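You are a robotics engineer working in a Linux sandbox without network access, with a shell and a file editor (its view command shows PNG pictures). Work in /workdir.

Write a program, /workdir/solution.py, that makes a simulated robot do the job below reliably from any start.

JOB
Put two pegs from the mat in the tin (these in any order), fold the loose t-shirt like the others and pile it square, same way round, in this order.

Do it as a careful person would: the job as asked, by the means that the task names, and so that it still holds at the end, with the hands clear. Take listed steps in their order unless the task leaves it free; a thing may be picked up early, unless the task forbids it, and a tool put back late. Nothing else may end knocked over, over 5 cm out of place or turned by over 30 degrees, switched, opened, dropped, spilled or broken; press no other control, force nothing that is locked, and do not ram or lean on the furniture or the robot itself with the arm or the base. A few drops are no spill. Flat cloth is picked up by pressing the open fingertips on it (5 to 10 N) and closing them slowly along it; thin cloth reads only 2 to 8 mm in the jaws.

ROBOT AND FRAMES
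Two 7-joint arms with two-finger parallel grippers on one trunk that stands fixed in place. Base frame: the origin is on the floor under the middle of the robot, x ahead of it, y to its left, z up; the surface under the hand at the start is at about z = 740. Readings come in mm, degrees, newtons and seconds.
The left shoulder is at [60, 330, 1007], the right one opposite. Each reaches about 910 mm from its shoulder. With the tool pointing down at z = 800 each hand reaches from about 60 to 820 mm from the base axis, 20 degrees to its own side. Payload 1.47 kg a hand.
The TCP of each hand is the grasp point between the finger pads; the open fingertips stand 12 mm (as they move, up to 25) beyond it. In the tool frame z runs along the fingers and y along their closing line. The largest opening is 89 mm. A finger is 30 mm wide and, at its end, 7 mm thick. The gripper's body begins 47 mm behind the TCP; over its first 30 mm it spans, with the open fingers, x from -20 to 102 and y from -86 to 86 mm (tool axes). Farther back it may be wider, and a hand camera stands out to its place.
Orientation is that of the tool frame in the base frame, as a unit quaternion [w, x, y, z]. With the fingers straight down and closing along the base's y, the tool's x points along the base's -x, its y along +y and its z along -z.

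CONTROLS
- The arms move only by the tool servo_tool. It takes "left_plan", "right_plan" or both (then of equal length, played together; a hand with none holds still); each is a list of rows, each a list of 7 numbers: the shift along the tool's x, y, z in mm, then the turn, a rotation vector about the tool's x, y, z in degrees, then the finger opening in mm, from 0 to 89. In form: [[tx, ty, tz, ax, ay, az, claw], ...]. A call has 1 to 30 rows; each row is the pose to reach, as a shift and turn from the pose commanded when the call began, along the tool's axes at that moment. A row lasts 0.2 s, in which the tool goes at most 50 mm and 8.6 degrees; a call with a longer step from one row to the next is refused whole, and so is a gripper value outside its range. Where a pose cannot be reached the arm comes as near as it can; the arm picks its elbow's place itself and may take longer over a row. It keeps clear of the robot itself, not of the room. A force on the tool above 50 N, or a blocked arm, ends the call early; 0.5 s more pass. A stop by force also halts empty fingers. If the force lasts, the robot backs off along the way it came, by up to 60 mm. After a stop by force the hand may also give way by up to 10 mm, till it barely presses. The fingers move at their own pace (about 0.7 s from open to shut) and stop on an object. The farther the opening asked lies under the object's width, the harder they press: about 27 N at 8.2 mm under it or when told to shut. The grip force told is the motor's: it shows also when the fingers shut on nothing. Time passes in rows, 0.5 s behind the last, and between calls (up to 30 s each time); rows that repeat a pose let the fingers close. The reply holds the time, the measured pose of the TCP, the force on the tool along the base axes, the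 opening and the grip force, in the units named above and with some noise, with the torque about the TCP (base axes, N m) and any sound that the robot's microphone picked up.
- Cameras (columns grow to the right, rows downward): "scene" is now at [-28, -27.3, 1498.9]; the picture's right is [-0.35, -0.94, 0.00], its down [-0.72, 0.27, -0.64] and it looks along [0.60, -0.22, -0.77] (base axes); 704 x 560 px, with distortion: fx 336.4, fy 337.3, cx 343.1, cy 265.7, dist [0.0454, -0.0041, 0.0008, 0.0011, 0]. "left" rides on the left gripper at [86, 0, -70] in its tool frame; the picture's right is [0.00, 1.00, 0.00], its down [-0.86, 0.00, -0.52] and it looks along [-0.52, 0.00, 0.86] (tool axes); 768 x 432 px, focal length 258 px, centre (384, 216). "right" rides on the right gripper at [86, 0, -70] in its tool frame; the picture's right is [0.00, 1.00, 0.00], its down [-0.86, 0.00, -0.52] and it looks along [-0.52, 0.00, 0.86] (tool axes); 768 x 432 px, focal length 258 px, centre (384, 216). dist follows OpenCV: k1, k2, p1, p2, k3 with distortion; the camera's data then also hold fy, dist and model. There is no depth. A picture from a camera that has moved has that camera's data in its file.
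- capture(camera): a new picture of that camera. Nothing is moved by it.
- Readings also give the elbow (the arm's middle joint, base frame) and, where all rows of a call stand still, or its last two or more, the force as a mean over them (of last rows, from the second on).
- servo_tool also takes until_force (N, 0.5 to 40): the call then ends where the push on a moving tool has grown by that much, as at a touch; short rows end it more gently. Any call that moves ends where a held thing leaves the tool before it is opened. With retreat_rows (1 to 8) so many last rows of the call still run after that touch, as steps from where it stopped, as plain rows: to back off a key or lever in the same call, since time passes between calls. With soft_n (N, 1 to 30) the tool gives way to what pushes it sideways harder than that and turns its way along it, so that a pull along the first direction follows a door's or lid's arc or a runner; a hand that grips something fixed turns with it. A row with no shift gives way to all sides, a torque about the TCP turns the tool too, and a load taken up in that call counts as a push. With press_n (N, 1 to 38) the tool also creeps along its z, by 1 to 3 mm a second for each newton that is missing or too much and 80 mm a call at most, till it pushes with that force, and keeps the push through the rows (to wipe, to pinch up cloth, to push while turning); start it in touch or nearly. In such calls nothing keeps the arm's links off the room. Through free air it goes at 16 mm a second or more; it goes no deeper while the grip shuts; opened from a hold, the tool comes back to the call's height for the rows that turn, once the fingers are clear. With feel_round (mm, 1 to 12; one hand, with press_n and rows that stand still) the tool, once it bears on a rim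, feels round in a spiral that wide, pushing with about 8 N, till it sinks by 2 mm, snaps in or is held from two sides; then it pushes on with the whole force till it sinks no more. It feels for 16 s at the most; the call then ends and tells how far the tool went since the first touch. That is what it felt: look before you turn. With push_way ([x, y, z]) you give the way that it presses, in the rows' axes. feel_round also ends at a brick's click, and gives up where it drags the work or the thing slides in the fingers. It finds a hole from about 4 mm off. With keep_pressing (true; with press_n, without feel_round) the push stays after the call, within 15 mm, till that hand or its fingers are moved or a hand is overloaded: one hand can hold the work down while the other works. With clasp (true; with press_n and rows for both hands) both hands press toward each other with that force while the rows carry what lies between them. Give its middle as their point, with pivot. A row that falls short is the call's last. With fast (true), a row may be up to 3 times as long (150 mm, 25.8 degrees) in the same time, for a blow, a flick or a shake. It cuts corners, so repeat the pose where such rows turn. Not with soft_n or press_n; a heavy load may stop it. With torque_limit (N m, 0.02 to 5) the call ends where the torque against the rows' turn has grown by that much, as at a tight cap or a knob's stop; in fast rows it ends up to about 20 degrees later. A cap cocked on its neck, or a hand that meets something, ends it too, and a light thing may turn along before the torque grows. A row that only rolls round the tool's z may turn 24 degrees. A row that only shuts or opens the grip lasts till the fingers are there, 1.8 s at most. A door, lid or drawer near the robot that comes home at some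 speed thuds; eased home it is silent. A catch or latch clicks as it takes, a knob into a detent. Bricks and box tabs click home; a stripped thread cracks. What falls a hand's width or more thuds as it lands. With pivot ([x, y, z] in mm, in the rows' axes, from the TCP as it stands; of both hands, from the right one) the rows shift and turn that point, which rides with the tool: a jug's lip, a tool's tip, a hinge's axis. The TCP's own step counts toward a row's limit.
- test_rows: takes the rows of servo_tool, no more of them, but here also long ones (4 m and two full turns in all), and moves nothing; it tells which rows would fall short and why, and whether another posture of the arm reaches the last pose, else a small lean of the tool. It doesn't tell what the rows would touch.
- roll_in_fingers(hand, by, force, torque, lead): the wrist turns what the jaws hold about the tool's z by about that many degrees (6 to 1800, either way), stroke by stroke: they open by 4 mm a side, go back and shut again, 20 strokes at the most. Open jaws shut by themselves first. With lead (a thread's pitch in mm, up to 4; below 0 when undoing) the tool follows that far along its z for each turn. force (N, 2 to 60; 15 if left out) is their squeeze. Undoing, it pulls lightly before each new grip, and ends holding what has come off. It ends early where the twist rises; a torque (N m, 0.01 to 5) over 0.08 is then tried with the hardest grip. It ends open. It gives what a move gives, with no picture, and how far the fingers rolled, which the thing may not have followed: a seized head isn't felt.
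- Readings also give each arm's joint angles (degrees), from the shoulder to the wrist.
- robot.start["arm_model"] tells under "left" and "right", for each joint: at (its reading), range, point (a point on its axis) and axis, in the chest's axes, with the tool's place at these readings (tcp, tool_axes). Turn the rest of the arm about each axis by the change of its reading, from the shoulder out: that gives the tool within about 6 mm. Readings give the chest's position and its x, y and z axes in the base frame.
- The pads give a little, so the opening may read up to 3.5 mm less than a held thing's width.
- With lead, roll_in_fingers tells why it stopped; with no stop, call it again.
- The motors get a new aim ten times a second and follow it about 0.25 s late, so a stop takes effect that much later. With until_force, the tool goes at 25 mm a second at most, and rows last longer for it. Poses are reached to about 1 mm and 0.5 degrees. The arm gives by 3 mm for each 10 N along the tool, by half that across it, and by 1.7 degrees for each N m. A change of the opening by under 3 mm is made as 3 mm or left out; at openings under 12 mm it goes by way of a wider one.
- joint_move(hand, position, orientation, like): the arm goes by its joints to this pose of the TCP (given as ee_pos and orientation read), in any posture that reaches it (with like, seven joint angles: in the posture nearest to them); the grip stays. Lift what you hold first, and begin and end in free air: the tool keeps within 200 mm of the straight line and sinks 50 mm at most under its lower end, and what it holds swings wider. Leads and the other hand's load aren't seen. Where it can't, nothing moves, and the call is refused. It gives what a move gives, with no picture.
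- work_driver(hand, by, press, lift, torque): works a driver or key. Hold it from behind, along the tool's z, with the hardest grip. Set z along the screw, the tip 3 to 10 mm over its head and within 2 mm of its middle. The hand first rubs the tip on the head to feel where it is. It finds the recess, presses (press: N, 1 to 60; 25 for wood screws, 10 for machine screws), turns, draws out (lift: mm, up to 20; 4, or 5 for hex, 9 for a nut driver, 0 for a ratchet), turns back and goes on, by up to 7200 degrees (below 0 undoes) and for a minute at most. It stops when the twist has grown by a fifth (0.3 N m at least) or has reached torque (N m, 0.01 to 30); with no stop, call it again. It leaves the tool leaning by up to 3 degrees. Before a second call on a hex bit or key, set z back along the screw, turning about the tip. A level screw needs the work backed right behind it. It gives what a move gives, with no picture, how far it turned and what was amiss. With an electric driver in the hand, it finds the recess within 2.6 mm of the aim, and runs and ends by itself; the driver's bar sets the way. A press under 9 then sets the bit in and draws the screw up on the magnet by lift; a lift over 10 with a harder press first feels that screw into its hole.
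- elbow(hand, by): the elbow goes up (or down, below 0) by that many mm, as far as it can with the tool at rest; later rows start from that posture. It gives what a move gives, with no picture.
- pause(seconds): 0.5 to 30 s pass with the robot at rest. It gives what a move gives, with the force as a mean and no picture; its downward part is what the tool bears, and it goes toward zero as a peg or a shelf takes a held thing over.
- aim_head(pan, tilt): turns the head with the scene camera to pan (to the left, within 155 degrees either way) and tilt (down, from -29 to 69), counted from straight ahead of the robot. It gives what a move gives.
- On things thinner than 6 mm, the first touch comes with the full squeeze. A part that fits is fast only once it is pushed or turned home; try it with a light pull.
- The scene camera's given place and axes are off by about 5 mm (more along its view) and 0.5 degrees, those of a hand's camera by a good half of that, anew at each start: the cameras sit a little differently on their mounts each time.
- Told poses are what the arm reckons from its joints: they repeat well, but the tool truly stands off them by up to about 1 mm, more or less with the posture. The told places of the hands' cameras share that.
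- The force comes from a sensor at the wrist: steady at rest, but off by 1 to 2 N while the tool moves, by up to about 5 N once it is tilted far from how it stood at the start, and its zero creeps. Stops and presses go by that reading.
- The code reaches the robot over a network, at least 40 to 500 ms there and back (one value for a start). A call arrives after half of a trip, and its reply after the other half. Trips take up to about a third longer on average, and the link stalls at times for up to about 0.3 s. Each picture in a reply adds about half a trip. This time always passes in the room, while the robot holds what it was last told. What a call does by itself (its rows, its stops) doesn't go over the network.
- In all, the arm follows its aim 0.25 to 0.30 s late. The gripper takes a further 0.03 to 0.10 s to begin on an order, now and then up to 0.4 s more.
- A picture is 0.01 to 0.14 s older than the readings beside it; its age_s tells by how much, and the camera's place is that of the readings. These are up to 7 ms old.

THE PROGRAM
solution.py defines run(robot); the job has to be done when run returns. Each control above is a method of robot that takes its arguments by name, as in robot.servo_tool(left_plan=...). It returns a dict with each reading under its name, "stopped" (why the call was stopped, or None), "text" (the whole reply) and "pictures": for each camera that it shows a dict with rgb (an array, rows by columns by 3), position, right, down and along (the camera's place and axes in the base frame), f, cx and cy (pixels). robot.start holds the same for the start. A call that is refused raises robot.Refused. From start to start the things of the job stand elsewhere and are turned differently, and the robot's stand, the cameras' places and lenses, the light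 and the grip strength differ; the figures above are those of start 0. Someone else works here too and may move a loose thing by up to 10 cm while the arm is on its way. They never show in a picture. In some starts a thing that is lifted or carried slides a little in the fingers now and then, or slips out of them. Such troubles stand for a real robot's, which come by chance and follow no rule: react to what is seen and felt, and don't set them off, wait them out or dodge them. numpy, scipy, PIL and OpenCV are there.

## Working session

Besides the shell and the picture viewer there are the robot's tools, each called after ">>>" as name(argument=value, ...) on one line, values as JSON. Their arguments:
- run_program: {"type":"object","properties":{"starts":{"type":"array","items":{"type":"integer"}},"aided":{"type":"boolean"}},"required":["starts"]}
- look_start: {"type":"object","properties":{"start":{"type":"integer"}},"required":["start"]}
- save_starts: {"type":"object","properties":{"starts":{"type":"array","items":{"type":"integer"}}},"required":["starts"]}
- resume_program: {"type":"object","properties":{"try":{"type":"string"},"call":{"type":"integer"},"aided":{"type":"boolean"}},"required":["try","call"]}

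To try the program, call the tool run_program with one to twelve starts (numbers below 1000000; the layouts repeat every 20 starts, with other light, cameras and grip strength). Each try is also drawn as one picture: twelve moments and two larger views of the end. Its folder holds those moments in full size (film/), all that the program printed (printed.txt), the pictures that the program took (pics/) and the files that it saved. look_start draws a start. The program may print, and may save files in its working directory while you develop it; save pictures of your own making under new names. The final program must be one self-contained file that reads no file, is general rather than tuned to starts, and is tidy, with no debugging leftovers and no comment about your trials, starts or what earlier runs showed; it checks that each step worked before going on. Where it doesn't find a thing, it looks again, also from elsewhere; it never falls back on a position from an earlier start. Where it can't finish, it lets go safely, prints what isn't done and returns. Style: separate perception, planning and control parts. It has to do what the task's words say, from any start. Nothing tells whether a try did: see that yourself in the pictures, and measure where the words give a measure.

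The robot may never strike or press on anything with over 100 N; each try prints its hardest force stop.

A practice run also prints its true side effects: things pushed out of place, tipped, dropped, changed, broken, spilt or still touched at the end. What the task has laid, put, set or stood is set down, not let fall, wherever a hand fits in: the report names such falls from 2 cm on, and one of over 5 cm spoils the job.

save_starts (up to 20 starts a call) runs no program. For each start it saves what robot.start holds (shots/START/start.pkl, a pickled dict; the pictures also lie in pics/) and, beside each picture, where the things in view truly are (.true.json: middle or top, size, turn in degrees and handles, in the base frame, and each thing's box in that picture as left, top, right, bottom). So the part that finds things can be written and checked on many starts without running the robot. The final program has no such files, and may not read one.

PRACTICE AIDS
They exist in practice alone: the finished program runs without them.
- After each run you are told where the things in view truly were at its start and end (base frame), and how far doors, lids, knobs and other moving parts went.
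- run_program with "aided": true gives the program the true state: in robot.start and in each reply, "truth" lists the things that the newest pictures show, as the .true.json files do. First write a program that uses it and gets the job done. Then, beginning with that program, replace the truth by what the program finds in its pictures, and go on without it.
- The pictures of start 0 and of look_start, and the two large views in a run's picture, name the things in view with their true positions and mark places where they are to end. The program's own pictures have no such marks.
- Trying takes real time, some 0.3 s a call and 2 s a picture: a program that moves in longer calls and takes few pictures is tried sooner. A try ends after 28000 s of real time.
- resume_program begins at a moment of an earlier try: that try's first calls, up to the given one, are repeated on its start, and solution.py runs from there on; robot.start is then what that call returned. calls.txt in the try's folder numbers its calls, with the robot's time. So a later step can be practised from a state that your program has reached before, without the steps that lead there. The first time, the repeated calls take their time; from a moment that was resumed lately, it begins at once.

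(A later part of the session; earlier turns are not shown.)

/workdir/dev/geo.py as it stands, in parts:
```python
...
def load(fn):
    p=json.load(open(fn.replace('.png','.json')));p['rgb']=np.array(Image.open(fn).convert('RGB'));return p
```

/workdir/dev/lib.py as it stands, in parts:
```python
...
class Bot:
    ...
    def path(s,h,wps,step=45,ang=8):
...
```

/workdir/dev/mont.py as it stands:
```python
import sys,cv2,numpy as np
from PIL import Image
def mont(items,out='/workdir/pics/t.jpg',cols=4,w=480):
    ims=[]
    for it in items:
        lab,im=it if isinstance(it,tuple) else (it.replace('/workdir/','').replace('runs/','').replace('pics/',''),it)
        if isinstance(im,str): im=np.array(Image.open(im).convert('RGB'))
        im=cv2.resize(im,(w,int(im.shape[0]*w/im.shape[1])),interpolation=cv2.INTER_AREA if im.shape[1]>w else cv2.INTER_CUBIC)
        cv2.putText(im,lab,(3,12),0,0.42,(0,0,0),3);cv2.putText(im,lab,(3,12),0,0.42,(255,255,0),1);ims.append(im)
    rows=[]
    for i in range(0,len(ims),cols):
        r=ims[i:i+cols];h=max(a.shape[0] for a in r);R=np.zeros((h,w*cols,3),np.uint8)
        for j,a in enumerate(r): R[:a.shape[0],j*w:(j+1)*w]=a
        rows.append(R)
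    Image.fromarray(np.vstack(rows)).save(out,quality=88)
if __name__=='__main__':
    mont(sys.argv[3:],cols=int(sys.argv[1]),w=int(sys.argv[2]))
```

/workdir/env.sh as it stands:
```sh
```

>>> run_program(starts=[201,205,206,208,212,215,217,219,222,224,233,238], aided=false)

```text
start 201: the program ran to its end; ended at 474 s after 231 calls; force stops 0; side effects: te board was pushed out of place; peg was let fall 2 cm into its place; picture: runs/028_start201/film.png
truly, at the start (base frame, mm): peg middle [388.0, 16.0, 756.0], turned -123.0 degrees; tin top [546.0, -48.0, 752.0], turned -112.0 degrees; peg middle [444.0, -7.0, 756.0], turned -98.0 degrees; green t-shirt middle [524.0, -365.0, 775.0], its own corners (two of the hem, then the upper outer ends) [[444.0, -360.0, 742.0], [519.0, -342.0, 741.0], [541.0, -463.0, 741.0], [463.0, -292.0, 743.0]], the middle of its top edge [615.0, -418.0, 741.0], 17% lying open; tin middle [546.0, -48.0, 768.0], turned -112.0 degrees; mat middle [481.0, -22.0, 744.0], turned -112.0 degrees; folded green t-shirt middle [477.0, -779.0, 779.0], turned -94.0 degrees; folded green t-shirt middle [486.0, -780.0, 758.0], turned -97.0 degrees; cream linen board middle [483.0, -777.0, 744.0], turned -96.0 degrees
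truly, at the end (base frame, mm): peg middle [669.0, -50.0, 757.0], turned -78.0 degrees; tin top [653.0, -52.0, 750.0], turned -78.0 degrees; peg middle [620.0, -59.0, 760.0], turned -86.0 degrees; green t-shirt middle [455.0, -323.0, 797.0], its own corners (two of the hem, then the upper outer ends) [[535.0, -222.0, 801.0], [577.0, -417.0, 803.0], [446.0, -286.0, 794.0], [440.0, -225.0, 773.0]], the middle of its top edge [558.0, -329.0, 801.0], 33% lying open; mat middle [481.0, -22.0, 744.0], turned -112.0 degrees; tin middle [654.0, -53.0, 766.0], turned -78.0 degrees; folded green t-shirt middle [483.0, -343.0, 779.0], turned -90.0 degrees; folded green t-shirt middle [492.0, -340.0, 758.0], turned -93.0 degrees; cream linen board middle [488.0, -340.0, 744.0], turned -91.0 degrees
Taking a side again: the right hand caught no cloth
Putting the board back again: the board is not in sight
Putting the board back again: the board is not in sight
Putting the board back again: the board is not in sight
The shirt has to be done again: the board is not in sight
Not done: the shirt is not neatly on the pile, since the board is not in sight; the board with the pile is not back in its place.

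start 205: the program ran to its end; ended at 360 s after 166 calls; force stops 0; side effects: none; picture: runs/028_start205/film.png
truly, at the start (base frame, mm): peg middle [389.0, 30.0, 756.0], turned -106.0 degrees; tin top [558.0, 15.0, 752.0], turned -95.0 degrees; peg middle [449.0, 25.0, 756.0], turned -81.0 degrees; green t-shirt middle [524.0, -365.0, 775.0], its own corners (two of the hem, then the upper outer ends) [[444.0, -360.0, 742.0], [519.0, -342.0, 741.0], [541.0, -463.0, 741.0], [463.0, -292.0, 743.0]], the middle of its top edge [615.0, -418.0, 741.0], 17% lying open; mat middle [489.0, 21.0, 744.0], turned -95.0 degrees; tin middle [558.0, 15.0, 768.0], turned -95.0 degrees
truly, at the end (base frame, mm): peg middle [580.0, 12.0, 760.0], turned -98.0 degrees; tin top [558.0, 15.0, 752.0], turned -95.0 degrees; peg middle [541.0, 10.0, 760.0], turned -97.0 degrees; green t-shirt middle [487.0, -810.0, 804.0], its own corners (two of the hem, then the upper outer ends) [[607.0, -760.0, 799.0], [597.0, -842.0, 799.0], [479.0, -836.0, 794.0], [510.0, -835.0, 822.0]], the middle of its top edge [584.0, -856.0, 801.0], 27% lying open; mat middle [489.0, 21.0, 744.0], turned -95.0 degrees; tin middle [558.0, 15.0, 768.0], turned -95.0 degrees; folded green t-shirt middle [496.0, -807.0, 779.0], turned -101.0 degrees; folded green t-shirt middle [505.0, -810.0, 758.0], turned -103.0 degrees; cream linen board middle [501.0, -805.0, 744.0], turned -102.0 degrees
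Taking a side again: something slipped out of the fingers
Taking a side again: the right hand caught no cloth
Done.

start 206: the program ran to its end; ended at 349 s after 162 calls; force stops 0; side effects: none; picture: runs/028_start206/film.png
truly, at the start (base frame, mm): peg middle [497.0, -64.0, 756.0], turned -69.0 degrees; tin top [606.0, -51.0, 752.0], turned -83.0 degrees; peg middle [437.0, -71.0, 756.0], turned -94.0 degrees; green t-shirt middle [506.0, -385.0, 775.0], its own corners (two of the hem, then the upper outer ends) [[587.0, -390.0, 742.0], [511.0, -408.0, 741.0], [489.0, -287.0, 741.0], [567.0, -458.0, 743.0]], the middle of its top edge [415.0, -332.0, 741.0], 17% lying open; mat middle [536.0, -59.0, 744.0], turned -83.0 degrees; tin middle [606.0, -51.0, 768.0], turned -83.0 degrees
truly, at the end (base frame, mm): peg middle [625.0, -50.0, 760.0], turned -85.0 degrees; tin top [606.0, -51.0, 752.0], turned -83.0 degrees; peg middle [586.0, -53.0, 760.0], turned -83.0 degrees; green t-shirt middle [556.0, -831.0, 801.0], its own corners (two of the hem, then the upper outer ends) [[675.0, -774.0, 798.0], [676.0, -852.0, 800.0], [533.0, -797.0, 794.0], [603.0, -820.0, 802.0]], the middle of its top edge [659.0, -815.0, 798.0], 29% lying open; mat middle [537.0, -59.0, 744.0], turned -83.0 degrees; tin middle [606.0, -51.0, 768.0], turned -83.0 degrees; folded green t-shirt middle [567.0, -838.0, 779.0], turned -86.0 degrees; folded green t-shirt middle [579.0, -830.0, 758.0], turned -88.0 degrees; cream linen board middle [574.0, -834.0, 744.0], turned -87.0 degrees
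Trying a peg again: the peg is not in the fingers
Done.

start 208: the program ran to its end; ended at 304 s after 162 calls; force stops 0; side effects: none; picture: runs/028_start208/film.png
truly, at the start (base frame, mm): peg middle [490.0, 28.0, 756.0], turned -76.0 degrees; tin top [600.0, 28.0, 752.0], turned -90.0 degrees; peg middle [430.0, 29.0, 756.0], turned -101.0 degrees; green t-shirt middle [506.0, -385.0, 775.0], its own corners (two of the hem, then the upper outer ends) [[587.0, -390.0, 742.0], [511.0, -408.0, 741.0], [489.0, -287.0, 741.0], [567.0, -458.0, 743.0]], the middle of its top edge [415.0, -332.0, 741.0], 17% lying open; mat middle [530.0, 28.0, 744.0], turned -90.0 degrees; tin middle [600.0, 28.0, 768.0], turned -90.0 degrees
truly, at the end (base frame, mm): peg middle [615.0, 26.0, 760.0], turned -90.0 degrees; tin top [600.0, 28.0, 752.0], turned -90.0 degrees; peg middle [577.0, 26.0, 760.0], turned -89.0 degrees; green t-shirt middle [506.0, -805.0, 802.0], its own corners (two of the hem, then the upper outer ends) [[640.0, -780.0, 798.0], [603.0, -876.0, 808.0], [459.0, -811.0, 798.0], [527.0, -806.0, 794.0]], the middle of its top edge [603.0, -842.0, 801.0], 31% lying open; mat middle [530.0, 28.0, 744.0], turned -90.0 degrees; tin middle [600.0, 28.0, 768.0], turned -90.0 degrees; folded green t-shirt middle [512.0, -803.0, 779.0], turned -105.0 degrees; folded green t-shirt middle [522.0, -804.0, 758.0], turned -108.0 degrees; cream linen board middle [518.0, -802.0, 744.0], turned -107.0 degrees
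Done.

start 212: the program ran to its end; ended at 743 s after 345 calls; force stops 0; side effects: none; picture: runs/028_start212/film.png
truly, at the start (base frame, mm): peg middle [382.0, -42.0, 756.0], turned -91.0 degrees; tin top [549.0, -13.0, 752.0], turned -80.0 degrees; peg middle [441.0, -32.0, 756.0], turned -66.0 degrees; green t-shirt middle [524.0, -365.0, 775.0], its own corners (two of the hem, then the upper outer ends) [[444.0, -360.0, 742.0], [519.0, -342.0, 741.0], [541.0, -463.0, 741.0], [463.0, -292.0, 743.0]], the middle of its top edge [615.0, -418.0, 741.0], 17% lying open; mat middle [480.0, -25.0, 744.0], turned -80.0 degrees; tin middle [549.0, -13.0, 768.0], turned -80.0 degrees
truly, at the end (base frame, mm): peg middle [566.0, -11.0, 760.0], turned -79.0 degrees; tin top [546.0, -18.0, 752.0], turned -77.0 degrees; peg middle [527.0, -13.0, 760.0], turned -78.0 degrees; green t-shirt middle [520.0, -834.0, 802.0], its own corners (two of the hem, then the upper outer ends) [[610.0, -757.0, 799.0], [609.0, -828.0, 796.0], [543.0, -809.0, 794.0], [519.0, -790.0, 802.0]], the middle of its top edge [620.0, -767.0, 800.0], 28% lying open; mat middle [478.0, -34.0, 744.0], turned -77.0 degrees; tin middle [546.0, -18.0, 768.0], turned -77.0 degrees; folded green t-shirt middle [525.0, -833.0, 779.0], turned -70.0 degrees; folded green t-shirt middle [534.0, -821.0, 758.0], turned -72.0 degrees; cream linen board middle [529.0, -829.0, 744.0], turned -71.0 degrees
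Taking a side again: the right hand caught no cloth
The shirt has to be done again: the shirt lies badly on the pile: it hangs over the pile's edge
Done.

start 215: the program ran to its end; ended at 335 s after 157 calls; force stops 0; side effects: none; picture: runs/028_start215/film.png
truly, at the start (base frame, mm): peg middle [453.0, 11.0, 756.0], turned -92.0 degrees; tin top [559.0, -20.0, 752.0], turned -106.0 degrees; peg middle [396.0, 27.0, 756.0], turned -117.0 degrees; green t-shirt middle [506.0, -385.0, 775.0], its own corners (two of the hem, then the upper outer ends) [[587.0, -390.0, 742.0], [511.0, -408.0, 741.0], [489.0, -287.0, 741.0], [567.0, -458.0, 743.0]], the middle of its top edge [415.0, -332.0, 741.0], 17% lying open; tin middle [559.0, -20.0, 768.0], turned -106.0 degrees; mat middle [492.0, -1.0, 744.0], turned -106.0 degrees
truly, at the end (base frame, mm): peg middle [578.0, -30.0, 760.0], turned -107.0 degrees; tin top [559.0, -21.0, 752.0], turned -106.0 degrees; peg middle [542.0, -18.0, 760.0], turned -107.0 degrees; green t-shirt middle [545.0, -790.0, 802.0], its own corners (two of the hem, then the upper outer ends) [[647.0, -714.0, 803.0], [656.0, -804.0, 798.0], [525.0, -785.0, 796.0], [559.0, -760.0, 799.0]], the middle of its top edge [658.0, -792.0, 800.0], 29% lying open; mat middle [492.0, -1.0, 744.0], turned -106.0 degrees; tin middle [559.0, -21.0, 768.0], turned -106.0 degrees; folded green t-shirt middle [550.0, -792.0, 779.0], turned -81.0 degrees; folded green t-shirt middle [561.0, -779.0, 758.0], turned -83.0 degrees; cream linen board middle [555.0, -788.0, 744.0], turned -82.0 degrees
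Done.

start 217: the program ran to its end; ended at 374 s after 168 calls; force stops 0; side effects: none; picture: runs/028_start217/film.png
truly, at the start (base frame, mm): peg middle [516.0, -81.0, 756.0], turned -61.0 degrees; tin top [623.0, -52.0, 752.0], turned -75.0 degrees; peg middle [459.0, -97.0, 756.0], turned -86.0 degrees; green t-shirt middle [524.0, -365.0, 775.0], its own corners (two of the hem, then the upper outer ends) [[443.0, -360.0, 742.0], [519.0, -342.0, 741.0], [541.0, -463.0, 741.0], [463.0, -292.0, 743.0]], the middle of its top edge [615.0, -418.0, 741.0], 17% lying open; mat middle [555.0, -71.0, 744.0], turned -75.0 degrees; tin middle [623.0, -52.0, 768.0], turned -75.0 degrees
truly, at the end (base frame, mm): peg middle [641.0, -48.0, 760.0], turned -74.0 degrees; tin top [623.0, -52.0, 752.0], turned -75.0 degrees; peg middle [604.0, -57.0, 760.0], turned -75.0 degrees; green t-shirt middle [501.0, -777.0, 800.0], its own corners (two of the hem, then the upper outer ends) [[599.0, -713.0, 798.0], [616.0, -791.0, 798.0], [513.0, -742.0, 795.0], [538.0, -813.0, 807.0]], the middle of its top edge [615.0, -746.0, 797.0], 29% lying open; mat middle [555.0, -71.0, 744.0], turned -75.0 degrees; tin middle [623.0, -52.0, 768.0], turned -75.0 degrees; folded green t-shirt middle [511.0, -775.0, 779.0], turned -76.0 degrees; folded green t-shirt middle [521.0, -762.0, 758.0], turned -78.0 degrees; cream linen board middle [515.0, -771.0, 744.0], turned -77.0 degrees
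Done.

start 219: the program ran to its end; ended at 645 s after 282 calls; force stops 0; side effects: none; picture: runs/028_start219/film.png
truly, at the start (base frame, mm): peg middle [409.0, -8.0, 756.0], turned -107.0 degrees; tin top [578.0, -26.0, 752.0], turned -96.0 degrees; peg middle [469.0, -14.0, 756.0], turned -82.0 degrees; green t-shirt middle [524.0, -365.0, 775.0], its own corners (two of the hem, then the upper outer ends) [[444.0, -360.0, 742.0], [519.0, -342.0, 741.0], [541.0, -463.0, 741.0], [463.0, -292.0, 743.0]], the middle of its top edge [615.0, -418.0, 741.0], 17% lying open; tin middle [578.0, -26.0, 768.0], turned -96.0 degrees; mat middle [509.0, -19.0, 744.0], turned -96.0 degrees
truly, at the end (base frame, mm): peg middle [599.0, -21.0, 760.0], turned -98.0 degrees; tin top [579.0, -26.0, 752.0], turned -96.0 degrees; peg middle [561.0, -14.0, 760.0], turned -97.0 degrees; green t-shirt middle [524.0, -835.0, 802.0], its own corners (two of the hem, then the upper outer ends) [[624.0, -762.0, 798.0], [620.0, -830.0, 803.0], [539.0, -863.0, 797.0], [561.0, -875.0, 817.0]], the middle of its top edge [631.0, -793.0, 798.0], 28% lying open; mat middle [509.0, -19.0, 744.0], turned -96.0 degrees; tin middle [579.0, -26.0, 768.0], turned -96.0 degrees; folded green t-shirt middle [529.0, -830.0, 779.0], turned -74.0 degrees; folded green t-shirt middle [539.0, -817.0, 758.0], turned -77.0 degrees; cream linen board middle [533.0, -826.0, 744.0], turned -75.0 degrees
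Spreading the shirt again: the left hand caught no cloth
Taking a side again: something slipped out of the fingers
The shirt has to be done again: something slipped out of the fingers
Taking the shoulders again: the right hand caught no cloth
Done.

start 222: the program ran to its end; ended at 604 s after 289 calls; force stops 0; side effects: none; picture: runs/028_start222/film.png
truly, at the start (base frame, mm): peg middle [456.0, -112.0, 756.0], turned -98.0 degrees; tin top [626.0, -103.0, 752.0], turned -87.0 degrees; peg middle [516.0, -109.0, 756.0], turned -73.0 degrees; green t-shirt middle [524.0, -365.0, 775.0], its own corners (two of the hem, then the upper outer ends) [[443.0, -360.0, 742.0], [519.0, -342.0, 741.0], [541.0, -463.0, 741.0], [463.0, -292.0, 743.0]], the middle of its top edge [615.0, -418.0, 741.0], 17% lying open; mat middle [556.0, -107.0, 744.0], turned -87.0 degrees; tin middle [626.0, -103.0, 768.0], turned -87.0 degrees
truly, at the end (base frame, mm): peg middle [643.0, -102.0, 760.0], turned -85.0 degrees; tin top [626.0, -104.0, 752.0], turned -87.0 degrees; peg middle [604.0, -103.0, 760.0], turned -87.0 degrees; green t-shirt middle [523.0, -821.0, 801.0], its own corners (two of the hem, then the upper outer ends) [[629.0, -747.0, 799.0], [621.0, -822.0, 802.0], [517.0, -822.0, 799.0], [542.0, -877.0, 808.0]], the middle of its top edge [632.0, -779.0, 797.0], 28% lying open; mat middle [556.0, -107.0, 744.0], turned -87.0 degrees; folded green t-shirt middle [530.0, -815.0, 779.0], turned -73.0 degrees; tin middle [626.0, -104.0, 768.0], turned -87.0 degrees; folded green t-shirt middle [540.0, -802.0, 758.0], turned -76.0 degrees; cream linen board middle [535.0, -811.0, 744.0], turned -75.0 degrees
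The shirt has to be done again: a pose was out of reach
Taking the shoulders again: the left hand caught no cloth
Done.

start 224: the program ran to its end; ended at 334 s after 150 calls; force stops 0; side effects: none; picture: runs/028_start224/film.png
truly, at the start (base frame, mm): peg middle [388.0, -92.0, 756.0], turned -72.0 degrees; tin top [537.0, -11.0, 752.0], turned -61.0 degrees; peg middle [441.0, -64.0, 756.0], turned -47.0 degrees; green t-shirt middle [506.0, -385.0, 775.0], its own corners (two of the hem, then the upper outer ends) [[587.0, -390.0, 742.0], [511.0, -408.0, 741.0], [489.0, -287.0, 741.0], [567.0, -458.0, 743.0]], the middle of its top edge [415.0, -332.0, 741.0], 17% lying open; tin middle [537.0, -11.0, 768.0], turned -61.0 degrees; mat middle [476.0, -45.0, 744.0], turned -61.0 degrees
truly, at the end (base frame, mm): peg middle [556.0, -2.0, 760.0], turned -63.0 degrees; tin top [538.0, -13.0, 752.0], turned -63.0 degrees; peg middle [520.0, -19.0, 760.0], turned -64.0 degrees; green t-shirt middle [484.0, -720.0, 802.0], its own corners (two of the hem, then the upper outer ends) [[577.0, -647.0, 803.0], [612.0, -736.0, 801.0], [444.0, -701.0, 795.0], [476.0, -684.0, 798.0]], the middle of its top edge [589.0, -690.0, 797.0], 29% lying open; mat middle [475.0, -43.0, 744.0], turned -63.0 degrees; tin middle [538.0, -13.0, 768.0], turned -63.0 degrees; folded green t-shirt middle [510.0, -725.0, 779.0], turned -76.0 degrees; folded green t-shirt middle [520.0, -712.0, 758.0], turned -78.0 degrees; cream linen board middle [514.0, -721.0, 744.0], turned -77.0 degrees
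Done.

start 233: the program ran to its end; ended at 1438 s after 628 calls; force stops 0; side effects: none; picture: runs/028_start233/film.png
truly, at the start (base frame, mm): peg middle [421.0, -114.0, 756.0], turned -100.0 degrees; tin top [591.0, -110.0, 752.0], turned -89.0 degrees; peg middle [481.0, -112.0, 756.0], turned -75.0 degrees; green t-shirt middle [506.0, -385.0, 775.0], its own corners (two of the hem, then the upper outer ends) [[587.0, -390.0, 742.0], [511.0, -408.0, 741.0], [489.0, -287.0, 741.0], [567.0, -458.0, 743.0]], the middle of its top edge [415.0, -332.0, 741.0], 17% lying open; mat middle [521.0, -111.0, 744.0], turned -89.0 degrees; tin middle [591.0, -110.0, 768.0], turned -89.0 degrees; folded green t-shirt middle [565.0, -768.0, 779.0], turned -90.0 degrees; folded green t-shirt middle [574.0, -764.0, 758.0], turned -92.0 degrees; cream linen board middle [570.0, -765.0, 744.0], turned -91.0 degrees
truly, at the end (base frame, mm): peg middle [609.0, -102.0, 760.0], turned -94.0 degrees; tin top [594.0, -102.0, 752.0], turned -93.0 degrees; peg middle [571.0, -103.0, 760.0], turned -91.0 degrees; green t-shirt middle [529.0, -311.0, 777.0], its own corners (two of the hem, then the upper outer ends) [[527.0, -332.0, 741.0], [577.0, -359.0, 742.0], [579.0, -254.0, 810.0], [545.0, -235.0, 741.0]], the middle of its top edge [427.0, -264.0, 742.0], 17% lying open; mat middle [525.0, -100.0, 744.0], turned -93.0 degrees; tin middle [594.0, -102.0, 768.0], turned -93.0 degrees; folded green t-shirt middle [570.0, -758.0, 779.0], turned -87.0 degrees; folded green t-shirt middle [579.0, -752.0, 758.0], turned -90.0 degrees; cream linen board middle [575.0, -755.0, 744.0], turned -89.0 degrees
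The shirt has to be done again: a pose was out of reach
The shirt has to be done again: something slipped out of the fingers
Spreading the shirt again: the left hand cannot get at the cloth
Taking the shoulders again: the right hand caught no cloth
Taking the shoulders again: the right hand caught no cloth
The shirt has to be done again: the shirt is badly folded: its collar does not show in the middle
The shirt has to be done again: a pose was out of reach
Not done: the shirt is not neatly on the pile, since a pose was out of reach.

start 238: the program ran to its end; ended at 306 s after 155 calls; force stops 0; side effects: none; picture: runs/028_start238/film.png
truly, at the start (base frame, mm): peg middle [450.0, -55.0, 756.0], turned -80.0 degrees; tin top [560.0, -63.0, 752.0], turned -94.0 degrees; peg middle [390.0, -51.0, 756.0], turned -105.0 degrees; green t-shirt middle [506.0, -385.0, 775.0], its own corners (two of the hem, then the upper outer ends) [[587.0, -390.0, 742.0], [511.0, -408.0, 741.0], [489.0, -287.0, 741.0], [567.0, -458.0, 743.0]], the middle of its top edge [415.0, -332.0, 741.0], 17% lying open; tin middle [560.0, -63.0, 768.0], turned -94.0 degrees; mat middle [490.0, -58.0, 744.0], turned -94.0 degrees
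truly, at the end (base frame, mm): peg middle [578.0, -65.0, 760.0], turned -91.0 degrees; tin top [559.0, -65.0, 752.0], turned -92.0 degrees; peg middle [540.0, -63.0, 760.0], turned -91.0 degrees; green t-shirt middle [467.0, -760.0, 801.0], its own corners (two of the hem, then the upper outer ends) [[574.0, -703.0, 798.0], [568.0, -781.0, 799.0], [466.0, -783.0, 796.0], [515.0, -741.0, 795.0]], the middle of its top edge [586.0, -761.0, 795.0], 29% lying open; mat middle [489.0, -62.0, 744.0], turned -92.0 degrees; tin middle [559.0, -65.0, 768.0], turned -92.0 degrees; folded green t-shirt middle [466.0, -759.0, 779.0], turned -89.0 degrees; folded green t-shirt middle [475.0, -755.0, 758.0], turned -92.0 degrees; cream linen board middle [473.0, -756.0, 744.0], turned -90.0 degrees
Done.
```

```bash
cd /workdir; for s in 201 205 206 208 212 215 217 219 222 224 233 238; do d=runs/028_start$s; echo $s $(stat -c %y $d/pics/000_right.png | cut -c12-19) $(stat -c %y $d/film.png | cut -c12-19) $(ls $d/pics/*.png | wc -l); done; cat tmp/ev.py; head -30 runs/028_start201/calls.txt | cut -c1-200; cat runs/028_start201/pics/$(ls runs/028_start201/pics | grep json | tail -1)
```

```text
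201 00:00:00 00:00:00 49
205 00:00:00 00:00:00 32
206 00:00:00 00:00:00 32
208 00:00:00 00:00:00 31
212 00:00:00 00:00:00 55
215 00:00:00 00:00:00 30
217 00:00:00 00:00:00 31
219 00:00:00 00:00:00 45
222 00:00:00 00:00:00 46
224 00:00:00 00:00:00 29
233 00:00:00 00:00:00 87
238 00:00:00 00:00:00 30
"""ev.py run:start ... : the laid shirt against the true pile (aided runs)"""
import sys,glob,os
sys.path.insert(0,'/workdir/dev')
from core import *
from geo import load
from mont import mont
it=[]
for a in sys.argv[1:]:
    run,s=a.split(':')
    f=sorted(glob.glob(f'/workdir/runs/{run}_start{s}/r*look_at_board.png'))[-1];p=load(f);t=p['truth']
    pile=sorted([x for x in p['all'] if 'folded' in x['name']],key=lambda x:-x['centre'][2])
    fr=[Frame(x['centre'][:2],x['yaw']+90) for x in pile]
    view=View(p,799);mask=min(cloth_blobs(view),key=lambda m:length(GRID[m].mean(0)-fr[0].origin))
    b=bulk_box(GRID[mask],fr[0].angle);m=bounding_box(GRID[mask],fr[0].angle)
    print(a,'bulk %.0fx%.0f'%b[1:],'off u,v',fr[0].local(b.frame.origin).round(),'turn %.0f'%wrap(b.frame.angle-fr[0].angle),'minrect %.0fx%.0f'%m[1:],'over L,far,R,near',overhang(mask,Box(fr[0],215,244)).round(),'stick',overhang(mask,b).round(),'top',t['top_z'],'corners',fr[0].local(np.array(t['corners'])[:,:2]).round().astype(int).tolist(),'mid',fr[0].local(t['centre'][:2]).round(),'neck',fr[0].local(t['neck'][:2]).round(),'lower',fr[0].local(fr[-1].origin).round())
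    g=np.arange(170,-170,-0.75);U,V=np.meshgrid(g,g);P=fr[0].world(np.dstack([U,V]));P=np.dstack([P,np.full(U.shape,799)])
    im=cv2.remap(np.ascontiguousarray(p['rgb']),project(p,P).astype(np.float32),None,cv2.INTER_CUBIC)
    md=np.median(im[180:270,180:270,1]);im=np.clip((im.astype(float)-md*0.3)*190/md,0,255).astype(np.uint8)
    px=lambda u,v:(int((170-u)/0.75),int((170-v)/0.75))
    cv2.rectangle(im,px(107.5,122),px(-107.5,-122),(255,0,255),1)
    it.append((a,im))
mont(it,cols=min(4,len(it)),w=450)
1 3.5 s joint_move
2 7.6 s joint_move
3 9.6 s servo_tool
4 10.7 s joint_move
5 11.0 s capture
6 13.9 s servo_tool
7 14.2 s capture
8 16.2 s servo_tool
9 18.2 s servo_tool
10 19.8 s servo_tool
11 20.9 s servo_tool
12 22.7 s servo_tool
13 22.9 s capture
14 26.1 s servo_tool
15 28.1 s servo_tool
16 30.4 s servo_tool
17 30.6 s capture
18 33.3 s servo_tool
19 33.5 s capture
20 35.6 s servo_tool
21 37.6 s servo_tool
22 39.1 s servo_tool
23 40.3 s servo_tool
24 42.0 s servo_tool
25 42.3 s capture
26 44.2 s servo_tool
27 44.5 s capture
28 46.4 s servo_tool
29 46.6 s capture
30 48.6 s servo_tool
{"position": [470.0, -29.6, 1140.7], "right": [0.001, -1.0, 0.0033], "down": [-1.0, -0.001, 0.0064], "along": [-0.0064, -0.0033, -1.0], "f": 258.5, "cx": 384.0, "cy": 216.0, "age_s": 0.025}
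```

View /workdir/runs/028_start201/film.png

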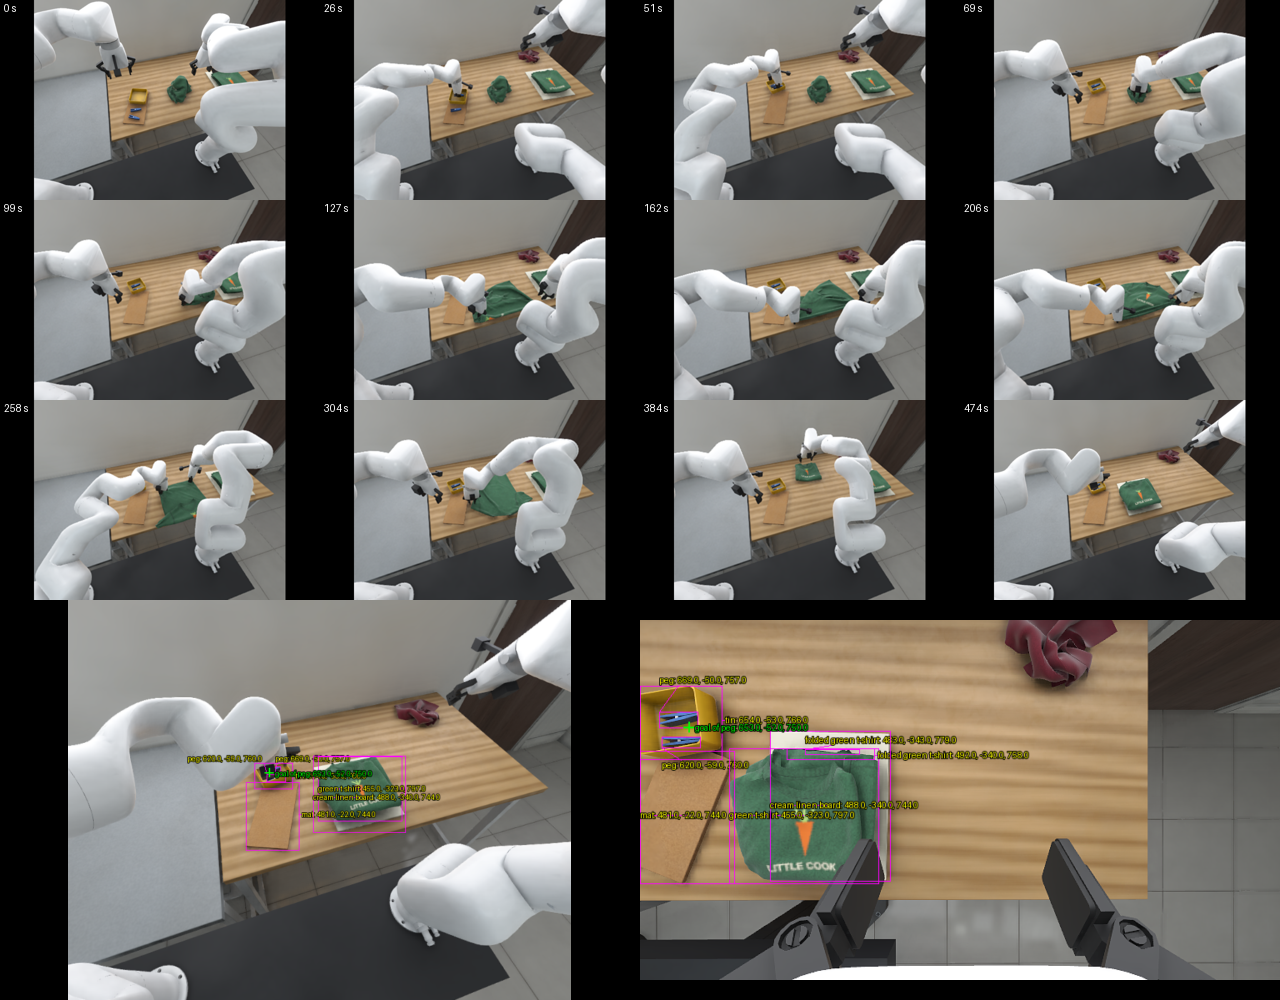

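```bash
cd /workdir; . ./env.sh; cat dev/mont.py; cat dev/geo.py | head -40; cat > tmp/all.py <<'EOF'
"""all.py run:start [from to] : the program's own pictures"""
import sys,glob,os
sys.path.insert(0,'/workdir/dev')
import numpy as np
from PIL import Image
from mont import mont
run,s=sys.argv[1].split(':');lo,hi=(int(sys.argv[2]),int(sys.argv[3])) if len(sys.argv)>3 else (1,9999)
cols=int(sys.argv[4]) if len(sys.argv)>4 else 4
fs=[f for f in sorted(glob.glob(f'/workdir/runs/{run}_start{s}/pics/*.png')) if lo<=int(os.path.basename(f)[:3])<=hi]
mont([(os.path.basename(f)[:-4],np.array(Image.open(f).convert('RGB'))) for f in fs],cols=cols,w=1800//cols)
print(len(fs))
EOF
ls runs/028_start201/pics/*.png | xargs -n1 basename | tr '\n' ' '; python3 tmp/all.py 028:201 1 50
```

```text
import sys,cv2,numpy as np
from PIL import Image
def mont(items,out='/workdir/pics/t.jpg',cols=4,w=480):
    ims=[]
    for it in items:
        lab,im=it if isinstance(it,tuple) else (it.replace('/workdir/','').replace('runs/','').replace('pics/',''),it)
        if isinstance(im,str): im=np.array(Image.open(im).convert('RGB'))
        im=cv2.resize(im,(w,int(im.shape[0]*w/im.shape[1])),interpolation=cv2.INTER_AREA if im.shape[1]>w else cv2.INTER_CUBIC)
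        cv2.putText(im,lab,(3,12),0,0.42,(0,0,0),3);cv2.putText(im,lab,(3,12),0,0.42,(255,255,0),1);ims.append(im)
    rows=[]
    for i in range(0,len(ims),cols):
        r=ims[i:i+cols];h=max(a.shape[0] for a in r);R=np.zeros((h,w*cols,3),np.uint8)
        for j,a in enumerate(r): R[:a.shape[0],j*w:(j+1)*w]=a
        rows.append(R)
    Image.fromarray(np.vstack(rows)).save(out,quality=88)
if __name__=='__main__':
    mont(sys.argv[3:],cols=int(sys.argv[1]),w=int(sys.argv[2]))
import numpy as np, cv2, pickle, json
from PIL import Image
def cam_project(p,P):
    P=np.asarray(P,float)
    d=P-np.asarray(p['position'])
    x=d@np.asarray(p['right']);y=d@np.asarray(p['down']);z=d@np.asarray(p['along'])
    z=np.where(z<1,np.nan,z)
    x=x/z;y=y/z
    if 'dist' in p:
        k1,k2,p1,p2,k3=p['dist'];r2=x*x+y*y
        k=1+k1*r2+k2*r2*r2+k3*r2**3
        x,y=x*k+2*p1*x*y+p2*(r2+2*x*x),y*k+p1*(r2+2*y*y)+2*p2*x*y
        x=np.where(r2>4,np.nan,x)
    return np.stack([x*p['f']+p['cx'],y*p.get('fy',p['f'])+p['cy']],-1)
def top(p,z=740,xr=(150,1000),yr=(-1100,900),res=1.5):
    xs=np.arange(xr[1],xr[0],-res);ys=np.arange(yr[1],yr[0],-res)
    X,Y=np.meshgrid(xs,ys,indexing='ij')
    uv=np.nan_to_num(cam_project(p,np.stack([X,Y,np.full_like(X,z)],-1)),nan=-10).astype(np.float32)
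    return cv2.remap(np.ascontiguousarray(p['rgb']),uv[...,0],uv[...,1],cv2.INTER_LINEAR)
def grid(im,xr=(150,1000),yr=(-1100,900),res=1.5,step=100):
    im=im.copy()
    for x in range(int(np.ceil(xr[0]/step)*step),int(xr[1]),step):
        r=int((xr[1]-x)/res);cv2.line(im,(0,r),(12,r),(255,255,0),1);cv2.putText(im,str(x),(14,r+4),0,0.4,(255,255,0),1)
        for y in range(int(np.ceil(yr[0]/step)*step),int(yr[1]),step):
            c=int((yr[1]-y)/res);cv2.circle(im,(c,r),1,(255,255,0),-1)
    for y in range(int(np.ceil(yr[0]/step)*step),int(yr[1]),step):
        c=int((yr[1]-y)/res);cv2.putText(im,str(y),(c-15,12),0,0.4,(255,255,0),1)
    return im
def load(fn):
    p=json.load(open(fn.replace('.png','.json')));p['rgb']=np.array(Image.open(fn).convert('RGB'));return p
000_left.png 000_right.png 000_scene.png 006_left.png 009_left.png 016_left.png 021_left.png 024_left.png 031_left.png 034_left.png 036_left.png 038_left.png 043_left.png 047_right.png 051_right.png 054_right.png 062_left.png 067_right.png 076_left.png 088_right.png 096_left.png 107_right.png 115_left.png 127_right.png 140_right.png 151_right.png 157_right.png 166_right.png 175_right.png 184_right.png 193_right.png 205_right.png 213_right.png 215_right.png 223_right.png 225_right.png 236_right.png 238_right.png 240_right.png 244_right.png 246_right.png 248_right.png 252_right.png 254_right.png 257_right.png 261_right.png 264_right.png 266_right.png 272_left.png 11
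```

View /workdir/pics/t.jpg

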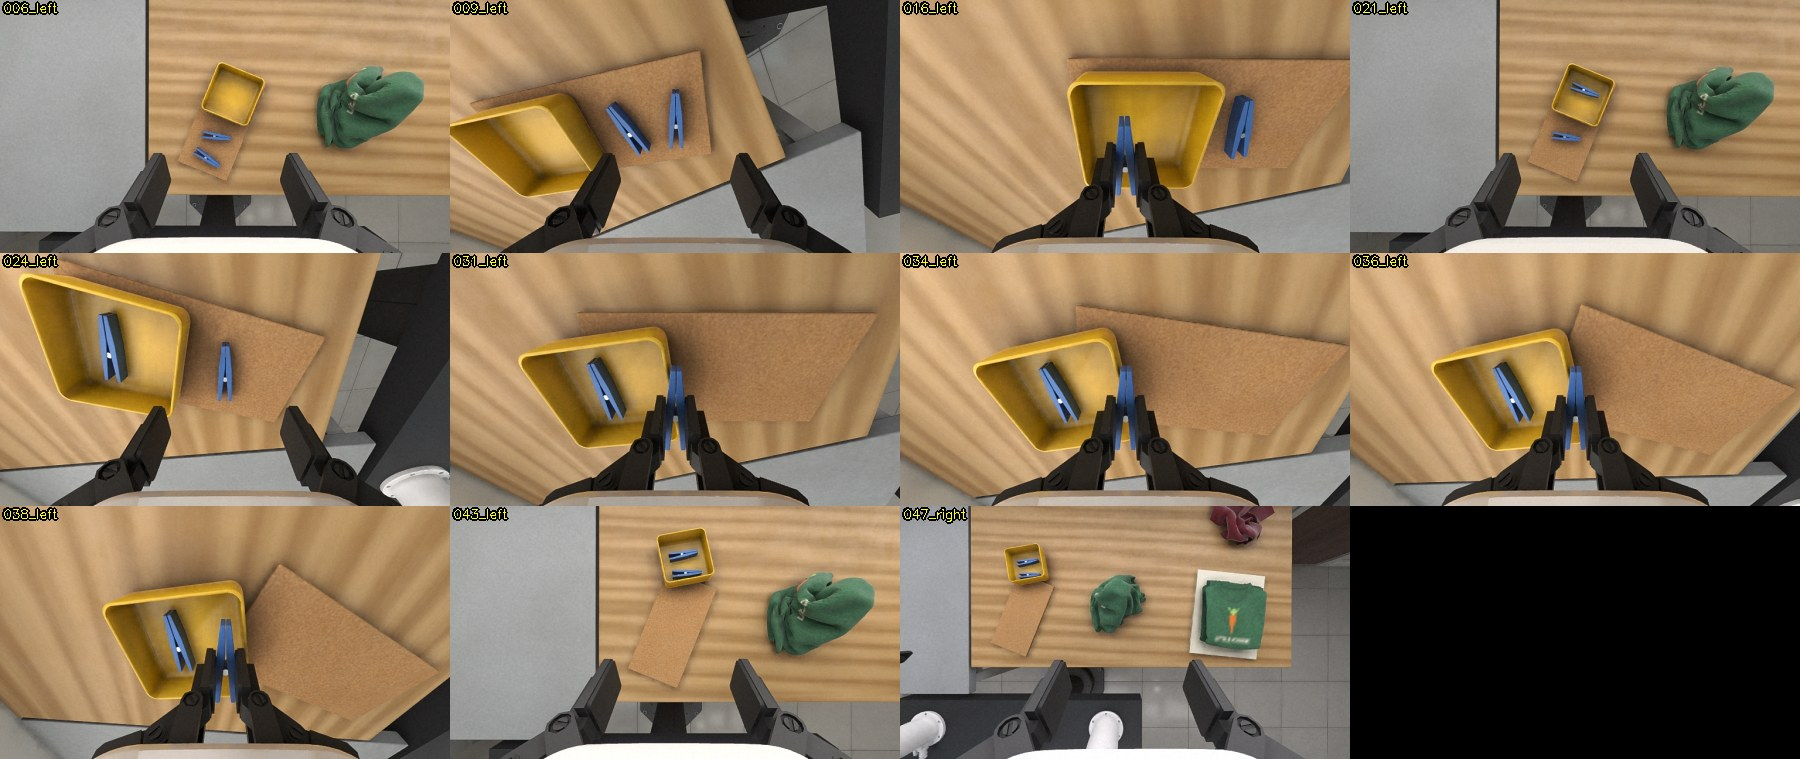

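```bash
cd /workdir; . ./env.sh; python3 - <<'EOF'
import sys,json
sys.path.insert(0,'dev')
from mont import mont
from geo import load
import numpy as np
it=[]
for n in ('016','031','034','038'):
    p=load(f'runs/028_start201/pics/{n}_left.png');print(n,p['position'],p['along'])
    it.append((n,p['rgb'][130:400,270:500]))
mont(it,cols=4,w=450)
EOF
cp pics/t.jpg pics/t2.jpg; python3 tmp/all.py 028:201 175 248
```

```text
016 [527.8, -135.2, 894.3] [0.1897, 0.4814, -0.8557]
031 [491.6, -121.8, 894.8] [0.1944, 0.4805, -0.8552]
034 [537.6, -140.5, 894.8] [0.1263, 0.504, -0.8545]
038 [635.0, -149.7, 894.0] [-0.0637, 0.5165, -0.8539]
14
```

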